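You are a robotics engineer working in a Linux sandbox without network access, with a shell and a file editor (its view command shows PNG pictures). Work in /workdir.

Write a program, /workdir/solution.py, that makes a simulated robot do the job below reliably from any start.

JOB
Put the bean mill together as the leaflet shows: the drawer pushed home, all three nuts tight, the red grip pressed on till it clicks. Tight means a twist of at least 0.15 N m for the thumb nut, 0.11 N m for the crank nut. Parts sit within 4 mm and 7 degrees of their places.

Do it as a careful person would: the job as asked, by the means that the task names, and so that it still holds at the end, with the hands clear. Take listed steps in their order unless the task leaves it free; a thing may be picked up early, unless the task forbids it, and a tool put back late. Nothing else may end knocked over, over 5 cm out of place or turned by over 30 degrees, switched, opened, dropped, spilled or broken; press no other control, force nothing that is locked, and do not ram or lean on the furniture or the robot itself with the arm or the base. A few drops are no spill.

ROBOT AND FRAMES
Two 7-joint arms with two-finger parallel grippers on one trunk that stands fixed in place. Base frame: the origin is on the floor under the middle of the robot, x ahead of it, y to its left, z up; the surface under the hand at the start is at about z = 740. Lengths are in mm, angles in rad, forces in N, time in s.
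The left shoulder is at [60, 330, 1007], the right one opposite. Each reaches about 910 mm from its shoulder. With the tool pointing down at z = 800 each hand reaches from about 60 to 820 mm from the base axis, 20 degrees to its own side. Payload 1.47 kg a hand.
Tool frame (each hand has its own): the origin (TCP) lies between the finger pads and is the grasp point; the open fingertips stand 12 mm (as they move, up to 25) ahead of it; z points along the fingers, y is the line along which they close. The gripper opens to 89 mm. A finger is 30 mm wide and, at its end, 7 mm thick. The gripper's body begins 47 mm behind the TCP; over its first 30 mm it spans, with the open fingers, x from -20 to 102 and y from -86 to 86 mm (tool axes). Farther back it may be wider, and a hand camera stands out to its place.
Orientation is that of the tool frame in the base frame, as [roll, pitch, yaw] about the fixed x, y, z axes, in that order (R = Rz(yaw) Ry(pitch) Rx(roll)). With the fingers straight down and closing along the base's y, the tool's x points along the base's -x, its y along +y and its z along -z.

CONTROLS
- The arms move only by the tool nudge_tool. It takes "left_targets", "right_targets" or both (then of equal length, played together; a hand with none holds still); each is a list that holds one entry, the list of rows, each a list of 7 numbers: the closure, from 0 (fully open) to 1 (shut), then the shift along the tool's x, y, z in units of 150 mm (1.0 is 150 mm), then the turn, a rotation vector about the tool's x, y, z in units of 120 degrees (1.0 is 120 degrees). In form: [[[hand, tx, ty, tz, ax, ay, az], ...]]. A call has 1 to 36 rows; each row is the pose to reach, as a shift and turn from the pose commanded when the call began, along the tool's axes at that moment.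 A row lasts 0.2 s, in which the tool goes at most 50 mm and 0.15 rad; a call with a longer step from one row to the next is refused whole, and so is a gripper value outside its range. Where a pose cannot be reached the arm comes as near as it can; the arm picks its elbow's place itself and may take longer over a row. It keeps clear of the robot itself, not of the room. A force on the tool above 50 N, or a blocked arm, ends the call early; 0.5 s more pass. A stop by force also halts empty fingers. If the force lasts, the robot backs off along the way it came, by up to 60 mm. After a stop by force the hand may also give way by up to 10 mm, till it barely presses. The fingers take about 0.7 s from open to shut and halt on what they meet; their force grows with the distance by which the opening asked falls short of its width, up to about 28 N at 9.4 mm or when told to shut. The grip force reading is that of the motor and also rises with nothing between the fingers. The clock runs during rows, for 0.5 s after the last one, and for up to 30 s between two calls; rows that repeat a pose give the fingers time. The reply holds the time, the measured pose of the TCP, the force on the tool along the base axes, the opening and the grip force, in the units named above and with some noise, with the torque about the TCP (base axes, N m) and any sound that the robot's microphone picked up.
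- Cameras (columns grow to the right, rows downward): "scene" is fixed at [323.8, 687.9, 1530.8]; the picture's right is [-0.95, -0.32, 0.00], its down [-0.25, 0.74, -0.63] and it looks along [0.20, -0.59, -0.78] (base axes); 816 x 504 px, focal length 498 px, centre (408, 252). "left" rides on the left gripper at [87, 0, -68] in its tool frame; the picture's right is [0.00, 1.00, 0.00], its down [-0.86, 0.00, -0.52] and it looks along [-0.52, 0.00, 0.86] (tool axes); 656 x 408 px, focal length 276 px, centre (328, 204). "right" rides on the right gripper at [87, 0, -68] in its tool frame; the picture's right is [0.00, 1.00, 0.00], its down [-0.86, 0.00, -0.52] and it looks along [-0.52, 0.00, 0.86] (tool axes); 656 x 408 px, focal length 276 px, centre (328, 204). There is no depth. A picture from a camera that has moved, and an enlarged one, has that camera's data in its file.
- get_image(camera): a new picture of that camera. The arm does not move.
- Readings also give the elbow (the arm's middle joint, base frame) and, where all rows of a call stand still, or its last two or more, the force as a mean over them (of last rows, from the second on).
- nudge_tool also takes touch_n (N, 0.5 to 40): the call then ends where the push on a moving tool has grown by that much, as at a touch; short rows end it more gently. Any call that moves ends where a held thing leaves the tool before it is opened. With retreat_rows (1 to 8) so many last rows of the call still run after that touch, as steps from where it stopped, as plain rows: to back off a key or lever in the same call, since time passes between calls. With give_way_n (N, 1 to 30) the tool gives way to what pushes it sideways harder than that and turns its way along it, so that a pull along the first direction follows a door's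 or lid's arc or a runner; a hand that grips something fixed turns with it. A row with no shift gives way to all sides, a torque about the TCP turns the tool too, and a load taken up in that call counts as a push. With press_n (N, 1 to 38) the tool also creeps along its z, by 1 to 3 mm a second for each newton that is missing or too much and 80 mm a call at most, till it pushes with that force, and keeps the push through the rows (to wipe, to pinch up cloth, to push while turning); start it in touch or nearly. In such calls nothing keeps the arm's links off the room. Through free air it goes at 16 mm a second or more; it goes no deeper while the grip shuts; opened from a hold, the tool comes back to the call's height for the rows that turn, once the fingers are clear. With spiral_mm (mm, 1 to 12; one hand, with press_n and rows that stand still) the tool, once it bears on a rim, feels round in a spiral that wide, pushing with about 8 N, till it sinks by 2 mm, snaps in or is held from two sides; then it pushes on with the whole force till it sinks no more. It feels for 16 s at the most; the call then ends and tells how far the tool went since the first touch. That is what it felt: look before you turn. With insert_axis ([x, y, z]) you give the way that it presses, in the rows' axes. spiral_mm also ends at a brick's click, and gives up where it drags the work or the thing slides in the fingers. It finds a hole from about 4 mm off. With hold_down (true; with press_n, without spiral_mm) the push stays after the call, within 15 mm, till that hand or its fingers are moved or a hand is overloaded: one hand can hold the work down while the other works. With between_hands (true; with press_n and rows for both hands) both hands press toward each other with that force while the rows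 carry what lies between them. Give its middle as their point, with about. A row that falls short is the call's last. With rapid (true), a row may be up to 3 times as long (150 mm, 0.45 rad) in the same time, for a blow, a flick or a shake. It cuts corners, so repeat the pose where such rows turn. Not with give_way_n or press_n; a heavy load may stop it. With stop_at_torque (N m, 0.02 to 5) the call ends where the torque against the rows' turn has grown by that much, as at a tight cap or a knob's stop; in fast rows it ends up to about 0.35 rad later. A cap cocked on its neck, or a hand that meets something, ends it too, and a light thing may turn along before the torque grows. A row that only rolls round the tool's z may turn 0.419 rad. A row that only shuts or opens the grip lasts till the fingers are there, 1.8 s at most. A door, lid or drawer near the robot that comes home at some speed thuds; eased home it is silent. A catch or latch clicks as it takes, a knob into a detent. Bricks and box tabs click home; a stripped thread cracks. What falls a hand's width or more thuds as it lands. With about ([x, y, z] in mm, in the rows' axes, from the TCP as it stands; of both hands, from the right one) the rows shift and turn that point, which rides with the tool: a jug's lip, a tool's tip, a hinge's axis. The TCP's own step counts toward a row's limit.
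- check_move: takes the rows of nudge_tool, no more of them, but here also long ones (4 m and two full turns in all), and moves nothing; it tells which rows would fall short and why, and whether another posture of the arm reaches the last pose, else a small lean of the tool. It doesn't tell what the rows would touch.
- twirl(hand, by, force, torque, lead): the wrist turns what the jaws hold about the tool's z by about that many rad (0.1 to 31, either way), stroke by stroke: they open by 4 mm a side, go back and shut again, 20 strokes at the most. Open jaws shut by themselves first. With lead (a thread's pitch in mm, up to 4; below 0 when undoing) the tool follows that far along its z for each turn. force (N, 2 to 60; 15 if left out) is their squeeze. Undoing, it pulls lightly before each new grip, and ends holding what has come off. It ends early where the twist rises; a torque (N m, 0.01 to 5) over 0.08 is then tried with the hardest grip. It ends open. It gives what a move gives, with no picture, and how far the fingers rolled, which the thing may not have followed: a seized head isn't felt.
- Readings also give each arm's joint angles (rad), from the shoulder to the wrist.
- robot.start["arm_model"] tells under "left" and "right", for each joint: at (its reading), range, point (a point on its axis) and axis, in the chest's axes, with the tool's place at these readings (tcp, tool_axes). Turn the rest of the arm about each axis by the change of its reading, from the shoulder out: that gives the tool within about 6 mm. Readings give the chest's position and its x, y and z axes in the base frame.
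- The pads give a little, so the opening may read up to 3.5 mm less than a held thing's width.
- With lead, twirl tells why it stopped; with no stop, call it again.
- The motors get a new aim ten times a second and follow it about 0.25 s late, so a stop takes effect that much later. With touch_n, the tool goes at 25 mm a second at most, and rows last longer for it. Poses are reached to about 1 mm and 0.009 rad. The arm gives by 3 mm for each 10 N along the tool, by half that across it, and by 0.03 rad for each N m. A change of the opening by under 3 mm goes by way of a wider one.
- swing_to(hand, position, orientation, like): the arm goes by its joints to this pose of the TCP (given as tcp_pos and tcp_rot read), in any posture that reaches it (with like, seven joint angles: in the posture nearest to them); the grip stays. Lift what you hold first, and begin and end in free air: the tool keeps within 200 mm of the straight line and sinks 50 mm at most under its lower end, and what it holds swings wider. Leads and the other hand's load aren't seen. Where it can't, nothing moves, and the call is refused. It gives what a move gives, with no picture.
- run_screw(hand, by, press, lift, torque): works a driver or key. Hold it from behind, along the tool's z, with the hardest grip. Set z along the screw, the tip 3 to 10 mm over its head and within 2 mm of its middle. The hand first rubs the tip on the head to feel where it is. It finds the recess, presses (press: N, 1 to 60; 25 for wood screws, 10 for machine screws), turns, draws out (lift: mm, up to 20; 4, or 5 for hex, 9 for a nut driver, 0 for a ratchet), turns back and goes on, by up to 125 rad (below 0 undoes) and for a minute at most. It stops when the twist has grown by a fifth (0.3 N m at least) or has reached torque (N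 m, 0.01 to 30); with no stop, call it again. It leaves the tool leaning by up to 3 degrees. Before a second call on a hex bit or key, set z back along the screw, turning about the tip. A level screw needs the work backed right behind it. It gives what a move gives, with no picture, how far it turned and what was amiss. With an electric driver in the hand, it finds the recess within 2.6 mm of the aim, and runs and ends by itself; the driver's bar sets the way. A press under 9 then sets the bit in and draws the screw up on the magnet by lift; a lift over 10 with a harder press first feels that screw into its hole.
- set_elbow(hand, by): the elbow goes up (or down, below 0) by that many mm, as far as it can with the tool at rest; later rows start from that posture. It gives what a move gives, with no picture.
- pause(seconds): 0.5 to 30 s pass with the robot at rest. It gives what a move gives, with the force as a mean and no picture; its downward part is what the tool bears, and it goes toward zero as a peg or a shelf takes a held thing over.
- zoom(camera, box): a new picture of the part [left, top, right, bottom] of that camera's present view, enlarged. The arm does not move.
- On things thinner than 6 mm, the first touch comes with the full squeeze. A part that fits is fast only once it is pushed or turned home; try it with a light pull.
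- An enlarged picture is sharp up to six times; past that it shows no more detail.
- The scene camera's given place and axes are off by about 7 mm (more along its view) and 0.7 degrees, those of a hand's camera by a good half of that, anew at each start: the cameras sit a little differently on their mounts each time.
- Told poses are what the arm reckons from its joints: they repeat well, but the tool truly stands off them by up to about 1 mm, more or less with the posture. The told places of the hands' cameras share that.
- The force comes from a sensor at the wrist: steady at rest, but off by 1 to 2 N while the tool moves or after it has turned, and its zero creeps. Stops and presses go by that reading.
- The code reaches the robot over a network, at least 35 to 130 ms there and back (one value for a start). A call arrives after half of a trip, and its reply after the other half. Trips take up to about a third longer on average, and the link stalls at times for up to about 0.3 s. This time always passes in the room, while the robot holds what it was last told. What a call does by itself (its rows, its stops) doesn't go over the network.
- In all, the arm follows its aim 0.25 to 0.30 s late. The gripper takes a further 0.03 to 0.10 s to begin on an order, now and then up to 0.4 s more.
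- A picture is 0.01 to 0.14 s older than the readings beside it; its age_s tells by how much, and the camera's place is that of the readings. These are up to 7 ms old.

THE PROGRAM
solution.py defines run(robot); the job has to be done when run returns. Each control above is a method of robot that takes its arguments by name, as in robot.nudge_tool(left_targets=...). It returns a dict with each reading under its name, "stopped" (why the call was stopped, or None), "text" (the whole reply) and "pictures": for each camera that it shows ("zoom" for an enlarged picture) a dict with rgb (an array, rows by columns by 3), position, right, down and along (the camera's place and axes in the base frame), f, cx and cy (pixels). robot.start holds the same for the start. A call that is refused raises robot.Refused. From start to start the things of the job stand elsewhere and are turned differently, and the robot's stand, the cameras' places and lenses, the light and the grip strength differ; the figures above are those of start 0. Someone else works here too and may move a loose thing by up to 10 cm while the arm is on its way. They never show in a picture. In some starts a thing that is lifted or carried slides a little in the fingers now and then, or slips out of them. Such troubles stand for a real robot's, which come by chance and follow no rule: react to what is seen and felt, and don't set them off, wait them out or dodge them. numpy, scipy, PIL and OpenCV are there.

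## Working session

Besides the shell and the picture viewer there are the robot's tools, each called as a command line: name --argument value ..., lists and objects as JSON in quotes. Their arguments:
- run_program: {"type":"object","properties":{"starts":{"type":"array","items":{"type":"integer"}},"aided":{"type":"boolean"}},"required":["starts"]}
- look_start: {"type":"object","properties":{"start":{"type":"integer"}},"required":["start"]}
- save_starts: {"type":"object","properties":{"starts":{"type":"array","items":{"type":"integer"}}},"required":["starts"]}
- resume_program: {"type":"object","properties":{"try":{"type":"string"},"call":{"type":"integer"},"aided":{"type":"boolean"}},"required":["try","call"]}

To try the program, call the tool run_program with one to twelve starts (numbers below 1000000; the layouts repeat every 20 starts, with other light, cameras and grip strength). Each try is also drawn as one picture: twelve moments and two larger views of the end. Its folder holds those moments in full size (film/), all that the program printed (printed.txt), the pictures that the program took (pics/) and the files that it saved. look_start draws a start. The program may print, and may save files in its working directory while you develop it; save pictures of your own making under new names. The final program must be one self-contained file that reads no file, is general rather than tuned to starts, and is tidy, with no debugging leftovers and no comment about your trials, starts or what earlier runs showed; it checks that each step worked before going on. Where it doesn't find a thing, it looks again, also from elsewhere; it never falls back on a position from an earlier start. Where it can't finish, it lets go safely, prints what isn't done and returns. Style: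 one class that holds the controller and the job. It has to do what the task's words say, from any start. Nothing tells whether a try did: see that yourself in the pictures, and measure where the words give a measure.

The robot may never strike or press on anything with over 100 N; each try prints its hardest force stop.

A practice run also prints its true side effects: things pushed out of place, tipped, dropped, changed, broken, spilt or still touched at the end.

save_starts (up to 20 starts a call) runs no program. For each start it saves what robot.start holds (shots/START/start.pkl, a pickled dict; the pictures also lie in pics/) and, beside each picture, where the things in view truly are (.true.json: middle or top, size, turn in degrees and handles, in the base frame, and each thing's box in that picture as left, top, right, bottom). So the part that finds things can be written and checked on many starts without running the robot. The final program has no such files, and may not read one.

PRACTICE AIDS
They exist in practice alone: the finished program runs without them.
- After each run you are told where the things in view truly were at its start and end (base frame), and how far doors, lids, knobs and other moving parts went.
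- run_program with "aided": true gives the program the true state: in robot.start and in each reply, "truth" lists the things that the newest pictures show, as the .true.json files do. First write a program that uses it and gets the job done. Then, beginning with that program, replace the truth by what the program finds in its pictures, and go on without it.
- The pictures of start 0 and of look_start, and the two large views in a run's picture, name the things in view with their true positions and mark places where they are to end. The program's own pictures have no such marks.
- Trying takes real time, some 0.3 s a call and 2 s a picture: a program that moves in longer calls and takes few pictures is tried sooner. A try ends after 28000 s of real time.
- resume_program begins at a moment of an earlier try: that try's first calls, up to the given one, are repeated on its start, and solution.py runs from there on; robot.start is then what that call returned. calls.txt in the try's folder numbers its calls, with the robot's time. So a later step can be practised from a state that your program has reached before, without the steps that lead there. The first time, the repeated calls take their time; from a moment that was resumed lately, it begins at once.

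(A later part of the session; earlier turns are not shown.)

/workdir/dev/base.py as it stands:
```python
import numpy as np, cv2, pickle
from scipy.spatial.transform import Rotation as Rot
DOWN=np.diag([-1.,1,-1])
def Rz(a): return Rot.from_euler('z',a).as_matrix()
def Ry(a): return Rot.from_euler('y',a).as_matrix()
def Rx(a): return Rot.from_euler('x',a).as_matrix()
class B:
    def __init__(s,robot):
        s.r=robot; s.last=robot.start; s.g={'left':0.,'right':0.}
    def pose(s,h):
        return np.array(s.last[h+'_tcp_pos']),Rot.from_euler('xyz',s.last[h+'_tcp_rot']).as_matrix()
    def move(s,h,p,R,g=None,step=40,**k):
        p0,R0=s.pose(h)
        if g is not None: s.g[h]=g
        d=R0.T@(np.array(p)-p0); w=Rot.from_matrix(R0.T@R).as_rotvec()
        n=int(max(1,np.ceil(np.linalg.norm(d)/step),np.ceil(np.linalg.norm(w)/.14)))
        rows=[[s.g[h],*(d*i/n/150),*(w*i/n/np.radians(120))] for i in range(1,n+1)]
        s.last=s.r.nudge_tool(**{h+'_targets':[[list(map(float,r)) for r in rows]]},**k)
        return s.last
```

```bash
cd /workdir/runs/003_start1; ls . pics film; cat calls.txt; head -c 5000 printed.txt
```

```text
.:
calls.txt
film
film.png
pics
printed.txt
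solution.py

film:
00_0s.png
01_0s.png
02_0s.png
03_0s.png
04_0s.png
05_0s.png
06_4s.png
07_4s.png
08_4s.png
09_4s.png
10_4s.png
11_4s.png

pics:
000_left.json
000_left.png
000_right.json
000_right.png
000_scene.json
000_scene.png
002_left.json
002_left.png
003_zoom.json
003_zoom.png
004_zoom.json
004_zoom.png
005_zoom.json
005_zoom.png
006_zoom.json
006_zoom.png
007_zoom.json
007_zoom.png
008_zoom.json
008_zoom.png
009_zoom.json
009_zoom.png
010_zoom.json
010_zoom.png
011_zoom.json
011_zoom.png
012_zoom.json
012_zoom.png
013_zoom.json
013_zoom.png
014_zoom.json
014_zoom.png
015_zoom.json
015_zoom.png
016_zoom.json
016_zoom.png
1 1.5 s nudge_tool
2 1.6 s get_image
3 1.8 s zoom
4 1.9 s zoom
5 2.1 s zoom
6 2.2 s zoom
7 2.4 s zoom
8 2.5 s zoom
9 2.6 s zoom
10 2.8 s zoom
11 3.0 s zoom
12 3.1 s zoom
13 3.3 s zoom
14 3.4 s zoom
15 3.6 s zoom
16 3.7 s zoom
['Refused', 'start']
time_s: 1.5
left_tcp_pos: [559.6, 120.4, 1079.7]
left_tcp_rot: [3.14, 0.497, -3.14]
left_wrist_force: [-0.1, -0.3, -0.1]
left_wrist_torque: [0.03, -0.02, 0.02]
left_gripper_width: 88.8
left_finger_force: 0.1
left_joint angles: [1.262, -0.159, -0.744, 2.004, -0.459, 0.857, -2.405]
left_elbow: [91.2, 348.9, 1301.9]
right_tcp_pos: [379.6, -97.7, 1059.1]
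right_tcp_rot: [-3.14, 0.0, -3.141]
right_wrist_force: [-0.1, -0.1, 0.0]
right_wrist_torque: [0.01, -0.01, 0.0]
right_gripper_width: 88.8
right_finger_force: 0.1
right_joint angles: [0.838, -0.29, -0.18, 2.068, -0.054, 1.36, -2.464]
right_elbow: [43.9, -361.8, 1303.0]
left joints allow a turn about the tool's z of: [0.698, -5.411]
chest position: [0.0, -0.1, 1007.0]
chest axes: [[1.0, 0.0, 0.0], [0.0, 1.0, 0.0], [0.0, 0.0, 1.0]]
{'stopped': None, 'time_s': 1.5, 'left_tcp_pos': [559.6, 120.4, 1079.7], 'left_tcp_rot': [3.14, 0.497, -3.14], 'left_wrist_force': [-0.1, -0.3, -0.1], 'left_wrist_torque': [0.03, -0.02, 0.02], 'left_gripper_width': 88.8, 'left_finger_force': 0.1, 'left_joint angles': [1.262, -0.159, -0.744, 2.004, -0.459, 0.857, -2.405], 'left_elbow': [91.2, 348.9, 1301.9], 'right_tcp_pos': [379.6, -97.7, 1059.1], 'right_tcp_rot': [-3.14, 0.0, -3.141], 'right_wrist_force': [-0.1, -0.1, 0.0], 'right_wrist_torque': [0.01, -0.01, 0.0], 'right_gripper_width': 88.8, 'right_finger_force': 0.1, 'right_joint angles': [0.838, -0.29, -0.18, 2.068, -0.054, 1.36, -2.464], 'right_elbow': [43.9, -361.8, 1303.0], "left joints allow a turn about the tool's z of": [0.698, -5.411], 'chest position': [0.0, -0.1, 1007.0], 'chest axes': [[1.0, 0.0, 0.0], [0.0, 1.0, 0.0], [0.0, 0.0, 1.0]], 'truth': [{'name': 'mill stand', 'centre': [539.0, 118.0, 823.0], 'size': [170.0, 130.0, 166.0], 'yaw': -83.0, 'tilt': 0, 'foot_top_z': [740.0, 906.0]}, {'name': 'meal drawer', 'centre': [600.0, 310.0, 756.0], 'size': [56.0, 105.0, 32.0], 'yaw': 5.0, 'tilt': 0, 'foot_top_z': [740.0, 772.0]}, {'name': 'bearing bush', 'centre': [560.0, -81.0, 750.0], 'size': [21.0, 21.0, 21.0], 'yaw': 7.0, 'tilt': 0, 'foot_top_z': [740.0, 761.0]}, {'name': 'mill spindle', 'centre': [644.0, -92.0, 817.0], 'size': [10.0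, 10.0, 147.0], 'yaw': -83.0, 'tilt': 0, 'foot_top_z': [744.0, 891.0]}, {'name': 'cone burr', 'centre': [374.0, 292.0, 754.0], 'size': [34.0, 34.0, 28.0], 'yaw': 60.0, 'tilt': 0, 'foot_top_z': [740.0, 768.0]}, {'name': 'ring burr', 'centre': [490.0, 286.0, 753.0], 'size': [55.0, 66.0, 26.0], 'yaw': 124.0, 'tilt': 0, 'foot_top_z': [740.0, 766.0]}, {'name': 'feed auger', 'centre': [650.0, 183.0, 756.0], 'size': [38.0, 38.0, 32.0], 'yaw': 173.0, 'tilt': 0, 'foot_top_z': [740.0, 772.0]}, {'name': 'bean hopper', 'centre': [699.0, 438.0, 769.0], 'size': [93.0, 93.0, 58.0], 'yaw': -168.0, 'tilt': 0, 'foot_top_z': [740.0, 798.0]}, {'name': 'bearing bridge', 'centre': [516.0, -22.0, 755.0], 'size': [160.0, 22.0, 30.0], 'yaw': -180.0, 'tilt': 0, 'foot_top_z': [740.0, 770.0]}, {'name': 'mill crank', 'centre': [516.0, -191.0, 752.0], 'size': [96.0, 22.0, 24.0], 'yaw': -57.0, 'tilt': 0, 'foot_top_z': [740.0, 764.0]}, {'name': 'thumb nut', 'centre': [682.0, 49.0, 747.0], 'size': [25.0, 25.0, 15.0], 'yaw': -146.0, 'tilt': 0, 'foot_top_z': [740.0, 755.0]}, {'name': 'thumb nut', 'centre': [384.0, 176.0, 747.0], 'size': [25.0, 25.0, 15.0], 'yaw': -125.0, 'tilt': 0, 'foot_top_z': [740.0, 755.0]}, {'name': 'crank nut', 'centre': [422.0, 66.0, 748.0], 'size': [22.0, 22.0, 17.0], 'yaw': -68.0, 'tilt': 0, 'foot_top_z': [740.0, 757.0]}, {'name': 'crank grip', 'centre': [410.0, -234.0, 757.0], 'size': [25.0, 25.0, 34.0], 'yaw': -55.0, 'tilt': 0, 'foot_top_z': [740.0, 774.0]}, {'name': 'mill leaflet', 'centre': [826.0, 121.0, 873.0], 'size': [420.0, 193.0, 265.0], 'yaw': -90.0, 'tilt': 0, 'foot_top_z': [740.0, 1005.0]}, {'name': 'spindle block', 'centre': [647.0, -116.0, 752.0], 'size': [100.0, 60.0, 24.0], 'yaw': -83.0, 'tilt': 0, 'foot_top_z': [740.0, 764.0]}]}
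dict_keys([])
taken
2.22 times; it has an f, cx and cy of its own {'position': array([ 450.9,  120.1, 1097.7]), 'right': array([-0.0026,  1.    ,  0.0012]), 'down': array([5.028e-01, 2.000e-04, 8.644e-01]), 'along': array([ 0.8644,  0.0029, -0.5028]), 'f': 612.0, 'cx': 328.0, 'cy': 319.2, 'age_s': 0.073, 'rgb': (408, 656, 3)}
4.43 times; it has an f, cx and cy of its own {'position': array([ 450.9,  120.2, 1097.6]), 'right': array([-0.0026,  1.    ,  0.001 ]), 'down': array([5.025e-01, 4.000e-04, 8.646e-01]), 'along': array([ 0.8646,  0.0028, -0.5025]), 'f': 1224.0, 'cx': 656.0, 'cy': 638.4, 'age_s': 0.099, 'rgb': (408, 656, 3)}
4.43 times; it has an f, cx and cy of its own {'position': array([ 450.8,  120.2, 1097.6]), 'right': array([-2.6e-03,  1.0e+00,  9.0e-04]), 'down': array([5.025e-01, 5.000e-04, 8.646e-01]), 'along': array([ 0.8646,  0.0027, -0.5025]), 'f': 1224.0, 'cx': 0.0, 'cy': 638.4, 'age_s': 0.072, 'rgb': (408, 656, 3)}
4.43 times; it has an f, cx and cy of its own {'position': array([ 450.8,  120.2, 1097.6]), 'right': array([-2
```

```bash
cd /workdir; cat > dev/mont.py <<'E'
import sys,cv2,numpy as np
def mont(ims,cols,out,scale=1,labels=None):
    h=max(i.shape[0] for i in ims);w=max(i.shape[1] for i in ims)
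    rows=-(-len(ims)//cols)
    M=np.zeros((rows*h,cols*w,3),np.uint8)
    for k,i in enumerate(ims):
        i=i.copy()
        if labels: cv2.putText(i,labels[k],(4,16),0,.55,(0,255,255),1,cv2.LINE_AA)
        M[k//cols*h:k//cols*h+i.shape[0],k%cols*w:k%cols*w+i.shape[1]]=i
    if scale!=1: M=cv2.resize(M,None,fx=scale,fy=scale,interpolation=cv2.INTER_AREA if scale<1 else cv2.INTER_CUBIC)
    cv2.imwrite(out,M)
if __name__=='__main__':
    a=sys.argv[1:]; rot='-r' in a; gam='-g' in a
    a=[x for x in a if x not in('-r','-g')]
    ims=[cv2.imread(f) for f in a[3:]]
    if rot: ims=[i[::-1,::-1] for i in ims]
    if gam: ims=[(255*(i/255.)**.65).astype(np.uint8) for i in ims]
    mont(ims,int(a[1]),a[0],float(a[2]),[f.split('/')[-1][:-4] for f in a[3:]])
E
P=runs/003_start1/pics; python3 dev/mont.py -r pics/m.png 2 1 $P/002_left.png $P/003_zoom.png $P/009_zoom.png $P/008_zoom.png $P/007_zoom.png $P/006_zoom.png $P/005_zoom.png $P/004_zoom.png
```

```text
(no output)
```

View /workdir/pics/m.png

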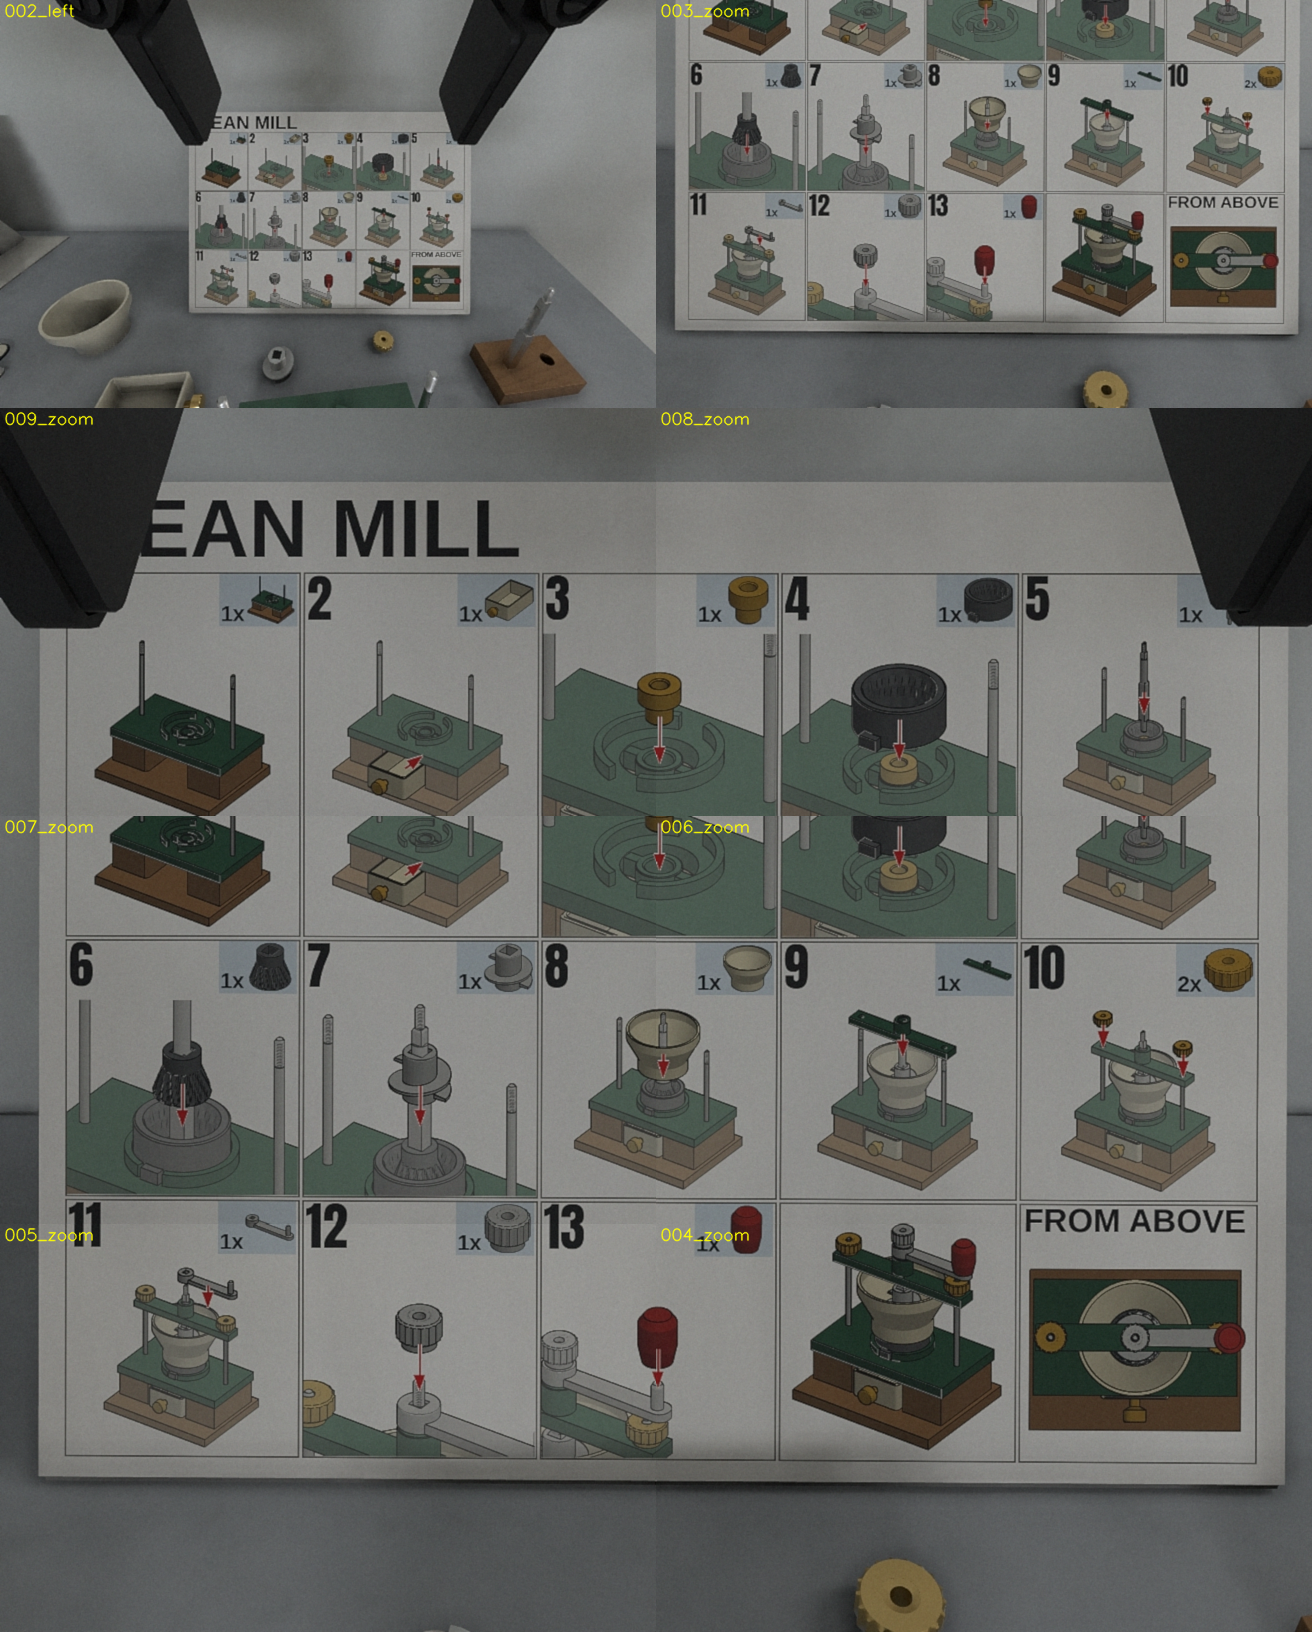

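```bash
cd /workdir; cat >> dev/base.py <<'E'
def proj(pic,P):
    d=np.asarray(P,float)-pic['position']
    z=d@pic['along']
    return np.stack([pic['cx']+pic['f']*(d@pic['right'])/z,pic['cy']+pic['f']*(d@pic['down'])/z],-1)
CAMP=np.array([86.3,0,-68.]); CAMR=np.array([[0,1,0],[-.8559,0,-.5173],[-.5173,0,.8559]]).T
def handcam(p,R):
    C=R@CAMR
    return dict(position=p+R@CAMP,right=C[:,0],down=C[:,1],along=C[:,2],f=276.1,cx=328.,cy=204.)
def zoom_at(b,h,P,size):
    c=handcam(*b.pose(h)); u,v=proj(c,P); z=(np.array(P)-c['position'])@c['along']
    hh=min(204,max(34,276.1*size/2/z)); w=hh*656/408
    u=np.clip(u,w,656-w); v=np.clip(v,hh,408-hh)
    return b.r.zoom(camera=h,box=[float(u-w),float(v-hh),float(u+w),float(v+hh)])
def view_pose(P,dist,pitch,yaw,off=0.):
    # tool pitched by pitch; ray `off` rad from the camera's axis toward the fingers
    R=Rz(yaw)@Ry(-pitch)@DOWN
    ray=R@CAMR@np.array([0,np.sin(off),np.cos(off)])
    return np.array(P)-dist*ray-R@CAMP,R
E
cat dev/base.py > solution.py; cat >> solution.py <<'E'
def run(robot):
    b=B(robot)
    T=robot.start['truth']
    log=[]
    for h,oh,sg in(('left','right',1),('right','left',-1)):
        b.move(oh,[330,-sg*420,1080],DOWN)
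        for t in T:
            c=np.array(t['centre'])
            if t['name'] in('mill leaflet','spindle block'): continue
            if (c[1]>30)!=(h=='left'): continue
            size=max(t['size'])*1.35+6
            big=t['name'] in('mill stand','mill spindle')
            for pitch,yaw,off in((-0.35,0,-0.19),(0.1,-0.6*sg,0.1),(0.5,0.2*sg,0.15)):
                dist=330 if big else 200
                while True:
                    p,R=view_pose(c,dist,pitch,yaw,off)
                    if p[2]>950: break
                    dist+=5
                if p[0]<230:
                    pitch=0.25;dist=200
                    while True:
                        p,R=view_pose(c,dist,pitch,yaw,off)
                        if p[2]>940: break
                        dist+=5
                r=b.move(h,p,R)
                r=zoom_at(b,h,c,size)
                log.append((t['name'],t,r['pictures']['zoom']))
                print(t['name'],np.round(p),b.last[h+'_tcp_pos'],b.last['stopped'])
    pickle.dump(log,open('log.pkl','wb'))
E
```

```text
(no output)
```

run_program --starts '[1]' --aided true

```text
start 1: the program ran to its end; ended at 112 s after 86 calls; force stops 0; side effects: none; picture: runs/004_start1/film.png
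truly, at the start (base frame, mm): mill stand middle [539.0, 118.0, 823.0], turned -83.0 degrees; meal drawer middle [600.0, 310.0, 756.0], turned 5.0 degrees; bearing bush middle [560.0, -81.0, 750.0], turned 7.0 degrees; mill spindle middle [644.0, -92.0, 817.0], turned -83.0 degrees; cone burr middle [374.0, 292.0, 754.0], turned 60.0 degrees; ring burr middle [490.0, 286.0, 753.0], turned 124.0 degrees; feed auger middle [650.0, 183.0, 756.0], turned 173.0 degrees; bean hopper middle [699.0, 438.0, 769.0], turned -168.0 degrees; bearing bridge middle [516.0, -22.0, 755.0], turned -180.0 degrees; mill crank middle [516.0, -191.0, 752.0], turned -57.0 degrees; thumb nut middle [682.0, 49.0, 747.0], turned -146.0 degrees; thumb nut middle [384.0, 176.0, 747.0], turned -125.0 degrees; crank nut middle [422.0, 66.0, 748.0], turned -68.0 degrees; crank grip middle [410.0, -234.0, 757.0], turned -55.0 degrees; spindle block middle [647.0, -116.0, 752.0], turned -83.0 degrees; mill leaflet middle [826.0, 121.0, 873.0], turned -90.0 degrees
truly, at the end (base frame, mm): mill stand middle [539.0, 118.0, 823.0], turned -83.0 degrees; meal drawer middle [600.0, 310.0, 756.0], turned 5.0 degrees; bearing bush middle [560.0, -81.0, 750.0], turned 7.0 degrees; mill spindle middle [644.0, -92.0, 817.0], turned -83.0 degrees; cone burr middle [374.0, 292.0, 754.0], turned 60.0 degrees; ring burr middle [490.0, 286.0, 753.0], turned 124.0 degrees; feed auger middle [650.0, 183.0, 756.0], turned 173.0 degrees; bean hopper middle [699.0, 438.0, 769.0], turned -168.0 degrees; bearing bridge middle [516.0, -22.0, 755.0], turned -180.0 degrees; mill crank middle [516.0, -191.0, 752.0], turned -57.0 degrees; thumb nut middle [682.0, 49.0, 747.0], turned -146.0 degrees; thumb nut middle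 [384.0, 176.0, 747.0], turned -125.0 degrees; crank nut middle [422.0, 66.0, 748.0], turned -68.0 degrees; crank grip middle [410.0, -234.0, 757.0], turned -55.0 degrees; chilli dish middle [403.0, 540.0, 750.0], turned 90.0 degrees; parcel tin middle [518.0, 630.0, 758.0], turned -91.0 degrees
mill stand [ 596.  118. 1060.] [587.0, 120.1, 1056.4] None
mill stand [ 431.  192. 1007.] [431.1, 192.9, 1007.9] None
mill stand [285.  67. 950.] [284.5, 65.8, 950.0] None
meal drawer [657. 310. 953.] [656.9, 309.9, 950.2] None
meal drawer [484. 390. 951.] [482.4, 389.6, 951.4] None
meal drawer [389. 267. 940.] [389.5, 268.2, 940.7] None
cone burr [431. 292. 951.] [431.1, 291.9, 950.7] None
cone burr [255. 373. 953.] [271.6, 365.0, 952.4] None
cone burr [159. 248. 941.] [272.5, 365.9, 952.4] None
ring burr [547. 286. 955.] [545.8, 284.9, 955.0] None
ring burr [371. 367. 952.] [371.1, 367.5, 951.9] None
ring burr [275. 242. 940.] [274.4, 242.3, 940.0] None
feed auger [707. 183. 953.] [663.2, 188.1, 952.3] None
feed auger [534. 263. 951.] [533.0, 262.8, 951.3] None
feed auger [439. 140. 940.] [439.2, 139.9, 939.5] None
bean hopper [756. 438. 951.] [692.2, 379.5, 949.3] None
bean hopper [591. 512. 953.] [629.7, 460.5, 949.3] None
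bean hopper [309. 359. 951.] [309.2, 358.1, 952.2] None
thumb nut [739.  49. 954.] [661.0, 102.3, 952.5] None
thumb nut [557. 134. 953.] [558.2, 135.6, 953.5] None
thumb nut [237. -41. 952.] [236.3, -40.4, 952.0] None
thumb nut [441. 176. 954.] [440.9, 177.0, 951.6] None
thumb nut [259. 261. 953.] [259.2, 260.0, 952.9] None
thumb nut [161. 131. 940.] [160.5, 131.3, 940.5] None
crank nut [479.  66. 955.] [478.6, 66.9, 954.7] None
crank nut [300. 149. 950.] [299.3, 148.7, 950.5] None
crank nut [199.  21. 941.] [200.4, 21.8, 941.1] None
bearing bush [617. -81. 952.] [617.0, -82.0, 951.2] None
bearing bush [ 438. -164.  952.] [438.2, -163.7, 952.8] None
bearing bush [341. -37. 940.] [341.2, -35.9, 941.2] None
mill spindle [ 701.  -92. 1054.] [618.5, -79.9, 1026.7] None
mill spindle [ 536. -166. 1001.] [576.3, -121.7, 1014.6] None
mill spindle [372. -37. 952.] [372.5, -36.7, 952.2] None
bearing bridge [573. -22. 952.] [572.1, -21.0, 950.3] None
bearing bridge [ 397. -103.  954.] [397.0, -103.2, 954.4] None
bearing bridge [301.  22. 942.] [301.4, 21.9, 941.3] None
mill crank [ 573. -191.  954.] [573.8, -190.2, 951.5] None
mill crank [ 397. -272.  951.] [537.4, -205.6, 952.4] None
mill crank [ 297. -147.  942.] [295.9, -146.4, 941.2] None
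crank grip [ 467. -234.  954.] [468.3, -233.2, 953.0] None
crank grip [ 294. -314.  952.] [293.0, -313.4, 950.8] None
crank grip [ 199. -191.  941.] [198.5, -191.1, 942.3] None
```

```bash
cd /workdir; ls runs/ runs/004*; cat runs/004*/printed.txt
```

```text
runs/:
002_start1
003_start1
004_start1

runs/004_start1:
calls.txt
film
film.png
log.pkl
pics
printed.txt
solution.py
mill stand [ 596.  118. 1060.] [587.0, 120.1, 1056.4] None
mill stand [ 431.  192. 1007.] [431.1, 192.9, 1007.9] None
mill stand [285.  67. 950.] [284.5, 65.8, 950.0] None
meal drawer [657. 310. 953.] [656.9, 309.9, 950.2] None
meal drawer [484. 390. 951.] [482.4, 389.6, 951.4] None
meal drawer [389. 267. 940.] [389.5, 268.2, 940.7] None
cone burr [431. 292. 951.] [431.1, 291.9, 950.7] None
cone burr [255. 373. 953.] [271.6, 365.0, 952.4] None
cone burr [159. 248. 941.] [272.5, 365.9, 952.4] None
ring burr [547. 286. 955.] [545.8, 284.9, 955.0] None
ring burr [371. 367. 952.] [371.1, 367.5, 951.9] None
ring burr [275. 242. 940.] [274.4, 242.3, 940.0] None
feed auger [707. 183. 953.] [663.2, 188.1, 952.3] None
feed auger [534. 263. 951.] [533.0, 262.8, 951.3] None
feed auger [439. 140. 940.] [439.2, 139.9, 939.5] None
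bean hopper [756. 438. 951.] [692.2, 379.5, 949.3] None
bean hopper [591. 512. 953.] [629.7, 460.5, 949.3] None
bean hopper [309. 359. 951.] [309.2, 358.1, 952.2] None
thumb nut [739.  49. 954.] [661.0, 102.3, 952.5] None
thumb nut [557. 134. 953.] [558.2, 135.6, 953.5] None
thumb nut [237. -41. 952.] [236.3, -40.4, 952.0] None
thumb nut [441. 176. 954.] [440.9, 177.0, 951.6] None
thumb nut [259. 261. 953.] [259.2, 260.0, 952.9] None
thumb nut [161. 131. 940.] [160.5, 131.3, 940.5] None
crank nut [479.  66. 955.] [478.6, 66.9, 954.7] None
crank nut [300. 149. 950.] [299.3, 148.7, 950.5] None
crank nut [199.  21. 941.] [200.4, 21.8, 941.1] None
bearing bush [617. -81. 952.] [617.0, -82.0, 951.2] None
bearing bush [ 438. -164.  952.] [438.2, -163.7, 952.8] None
bearing bush [341. -37. 940.] [341.2, -35.9, 941.2] None
mill spindle [ 701.  -92. 1054.] [618.5, -79.9, 1026.7] None
mill spindle [ 536. -166. 1001.] [576.3, -121.7, 1014.6] None
mill spindle [372. -37. 952.] [372.5, -36.7, 952.2] None
bearing bridge [573. -22. 952.] [572.1, -21.0, 950.3] None
bearing bridge [ 397. -103.  954.] [397.0, -103.2, 954.4] None
bearing bridge [301.  22. 942.] [301.4, 21.9, 941.3] None
mill crank [ 573. -191.  954.] [573.8, -190.2, 951.5] None
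mill crank [ 397. -272.  951.] [537.4, -205.6, 952.4] None
mill crank [ 297. -147.  942.] [295.9, -146.4, 941.2] None
crank grip [ 467. -234.  954.] [468.3, -233.2, 953.0] None
crank grip [ 294. -314.  952.] [293.0, -313.4, 950.8] None
crank grip [ 199. -191.  941.] [198.5, -191.1, 942.3] None
```

```bash
cd /workdir; python3 - <<'E'
import pickle,sys,numpy as np
sys.path.insert(0,'dev')
from mont import mont
L=pickle.load(open('runs/004_start1/log.pkl','rb'))
g=lambda i:(255*(i[::-1,::-1,::-1]/255.)**.6).astype(np.uint8)
ims=[g(p['rgb']) for n,t,p in L]
mont(ims[:6],2,'pics/m.png',labels=[str(i) for i in range(6)])
mont([i[:,124:532] for i in ims[6:27]],6,'pics/m2.png',.75,labels=[str(i) for i in range(6,27)])
mont([i[:,84:572] for i in ims[27:]],3,'pics/m3.png',.85,labels=[str(i) for i in range(27,42)])
E
```

```text
(no output)
```

View /workdir/pics/m.png

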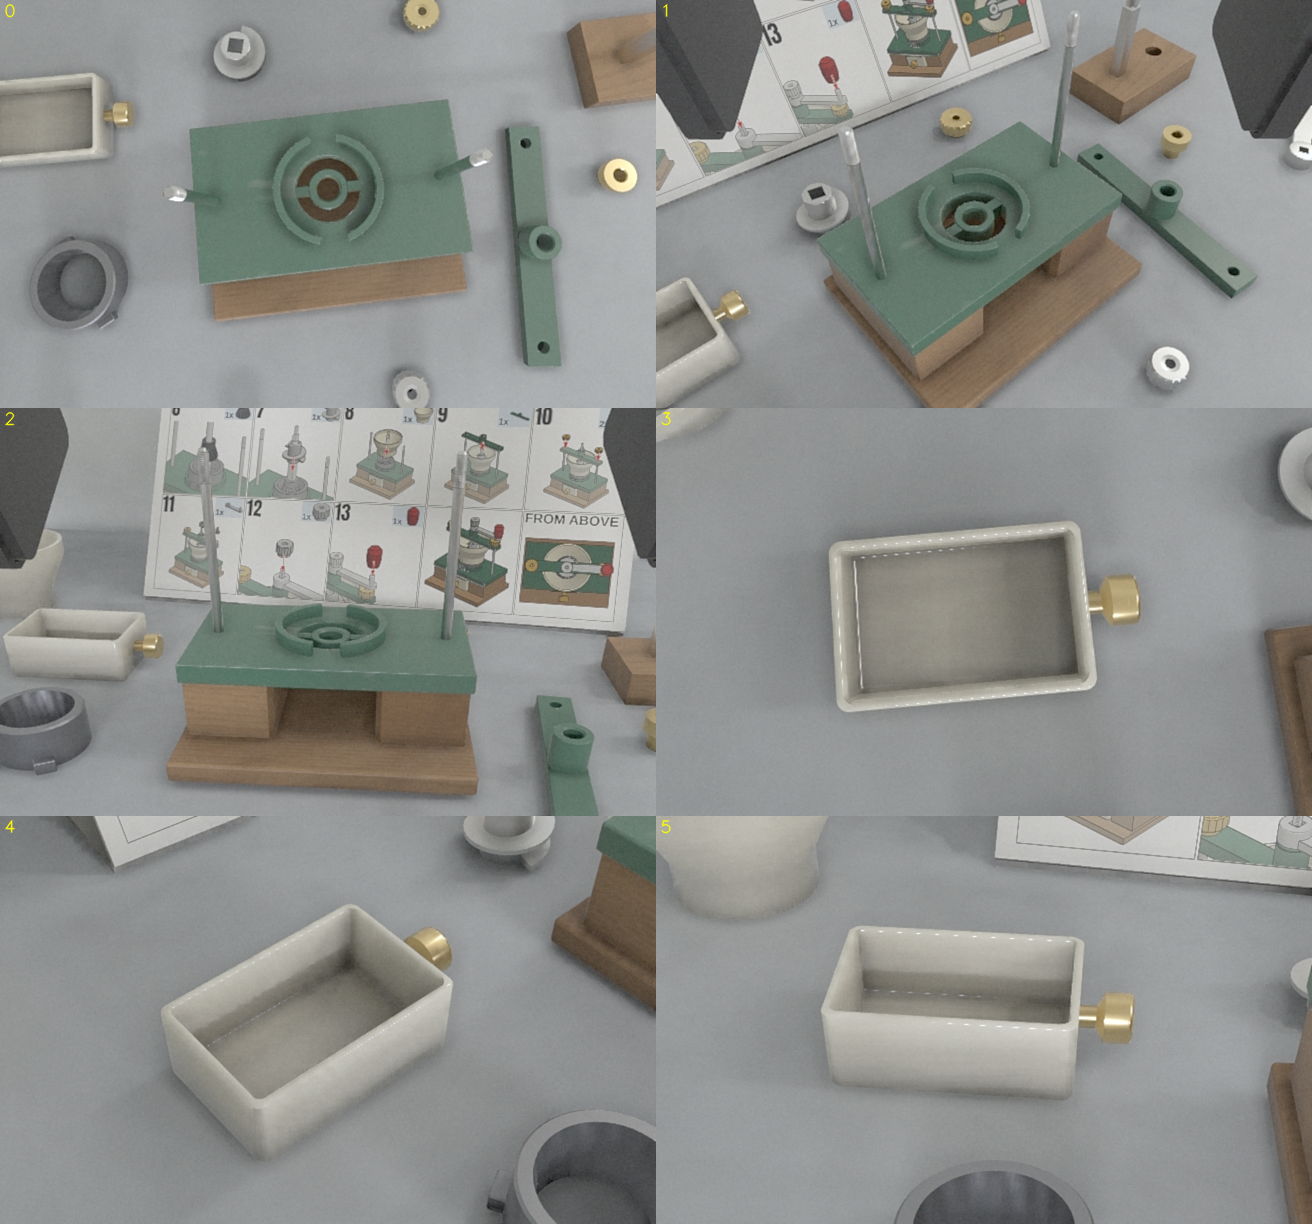

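View /workdir/pics/m2.png

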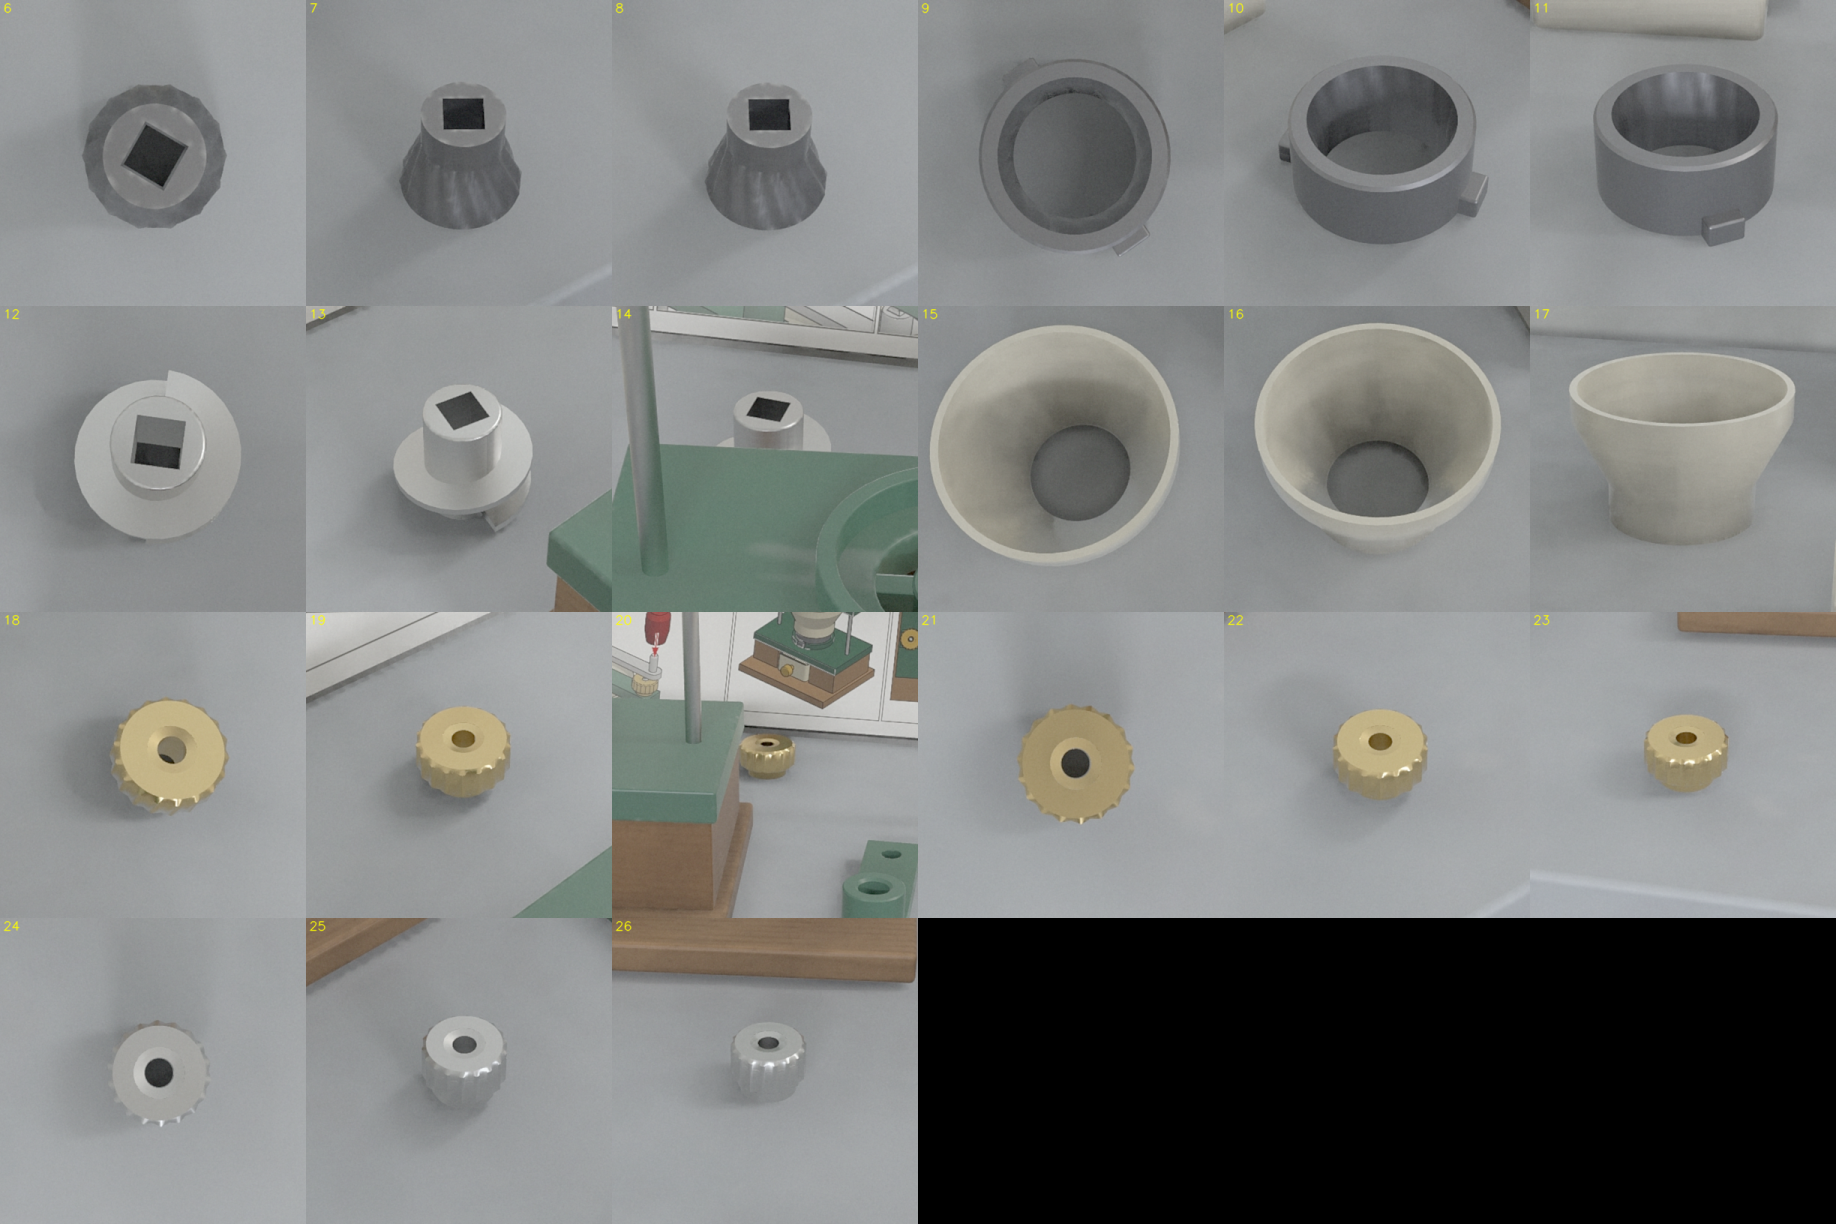

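View /workdir/pics/m3.png

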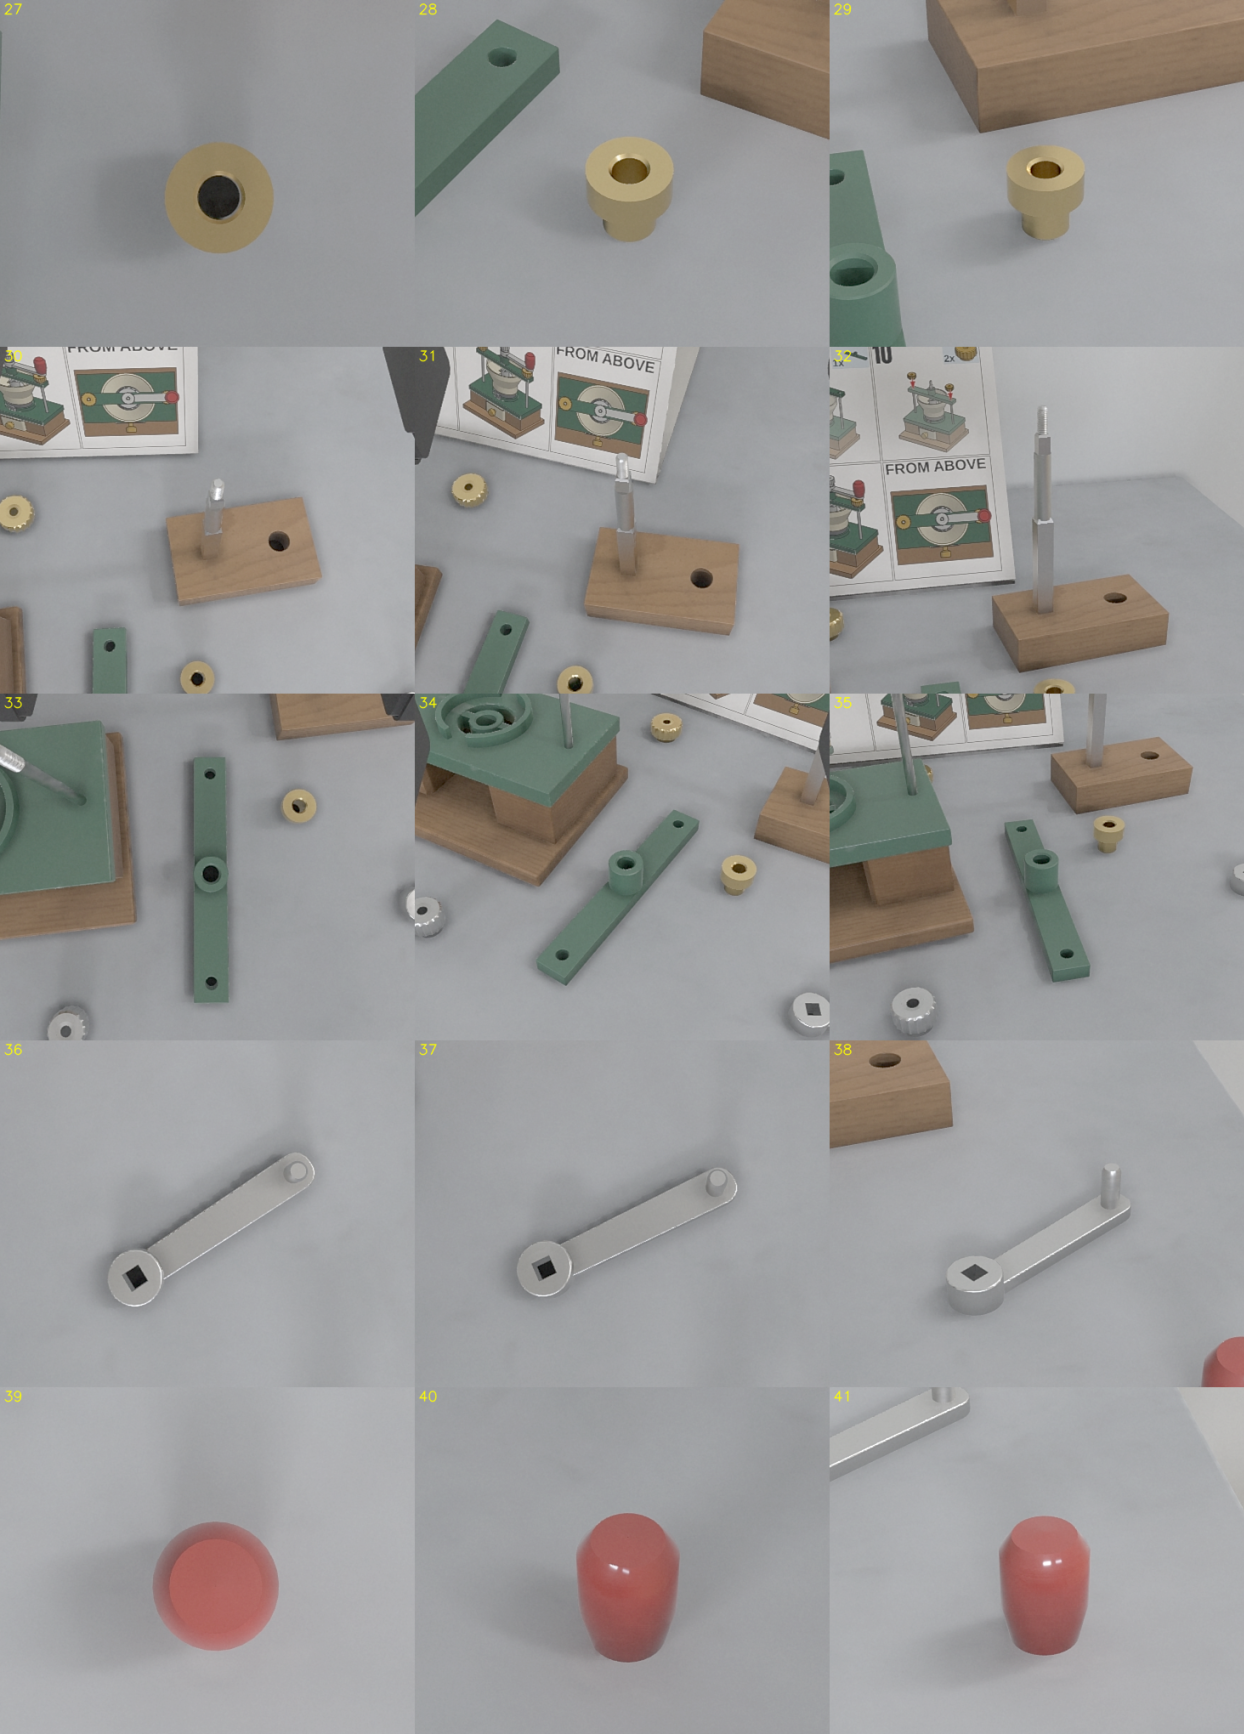

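```bash
cd /workdir; python3 dev/mont.py -r pics/m.png 4 0.72 $(for i in $(seq 0 19); do echo shots/$i/pics/000_left.png; done)
```

```text
(no output)
```

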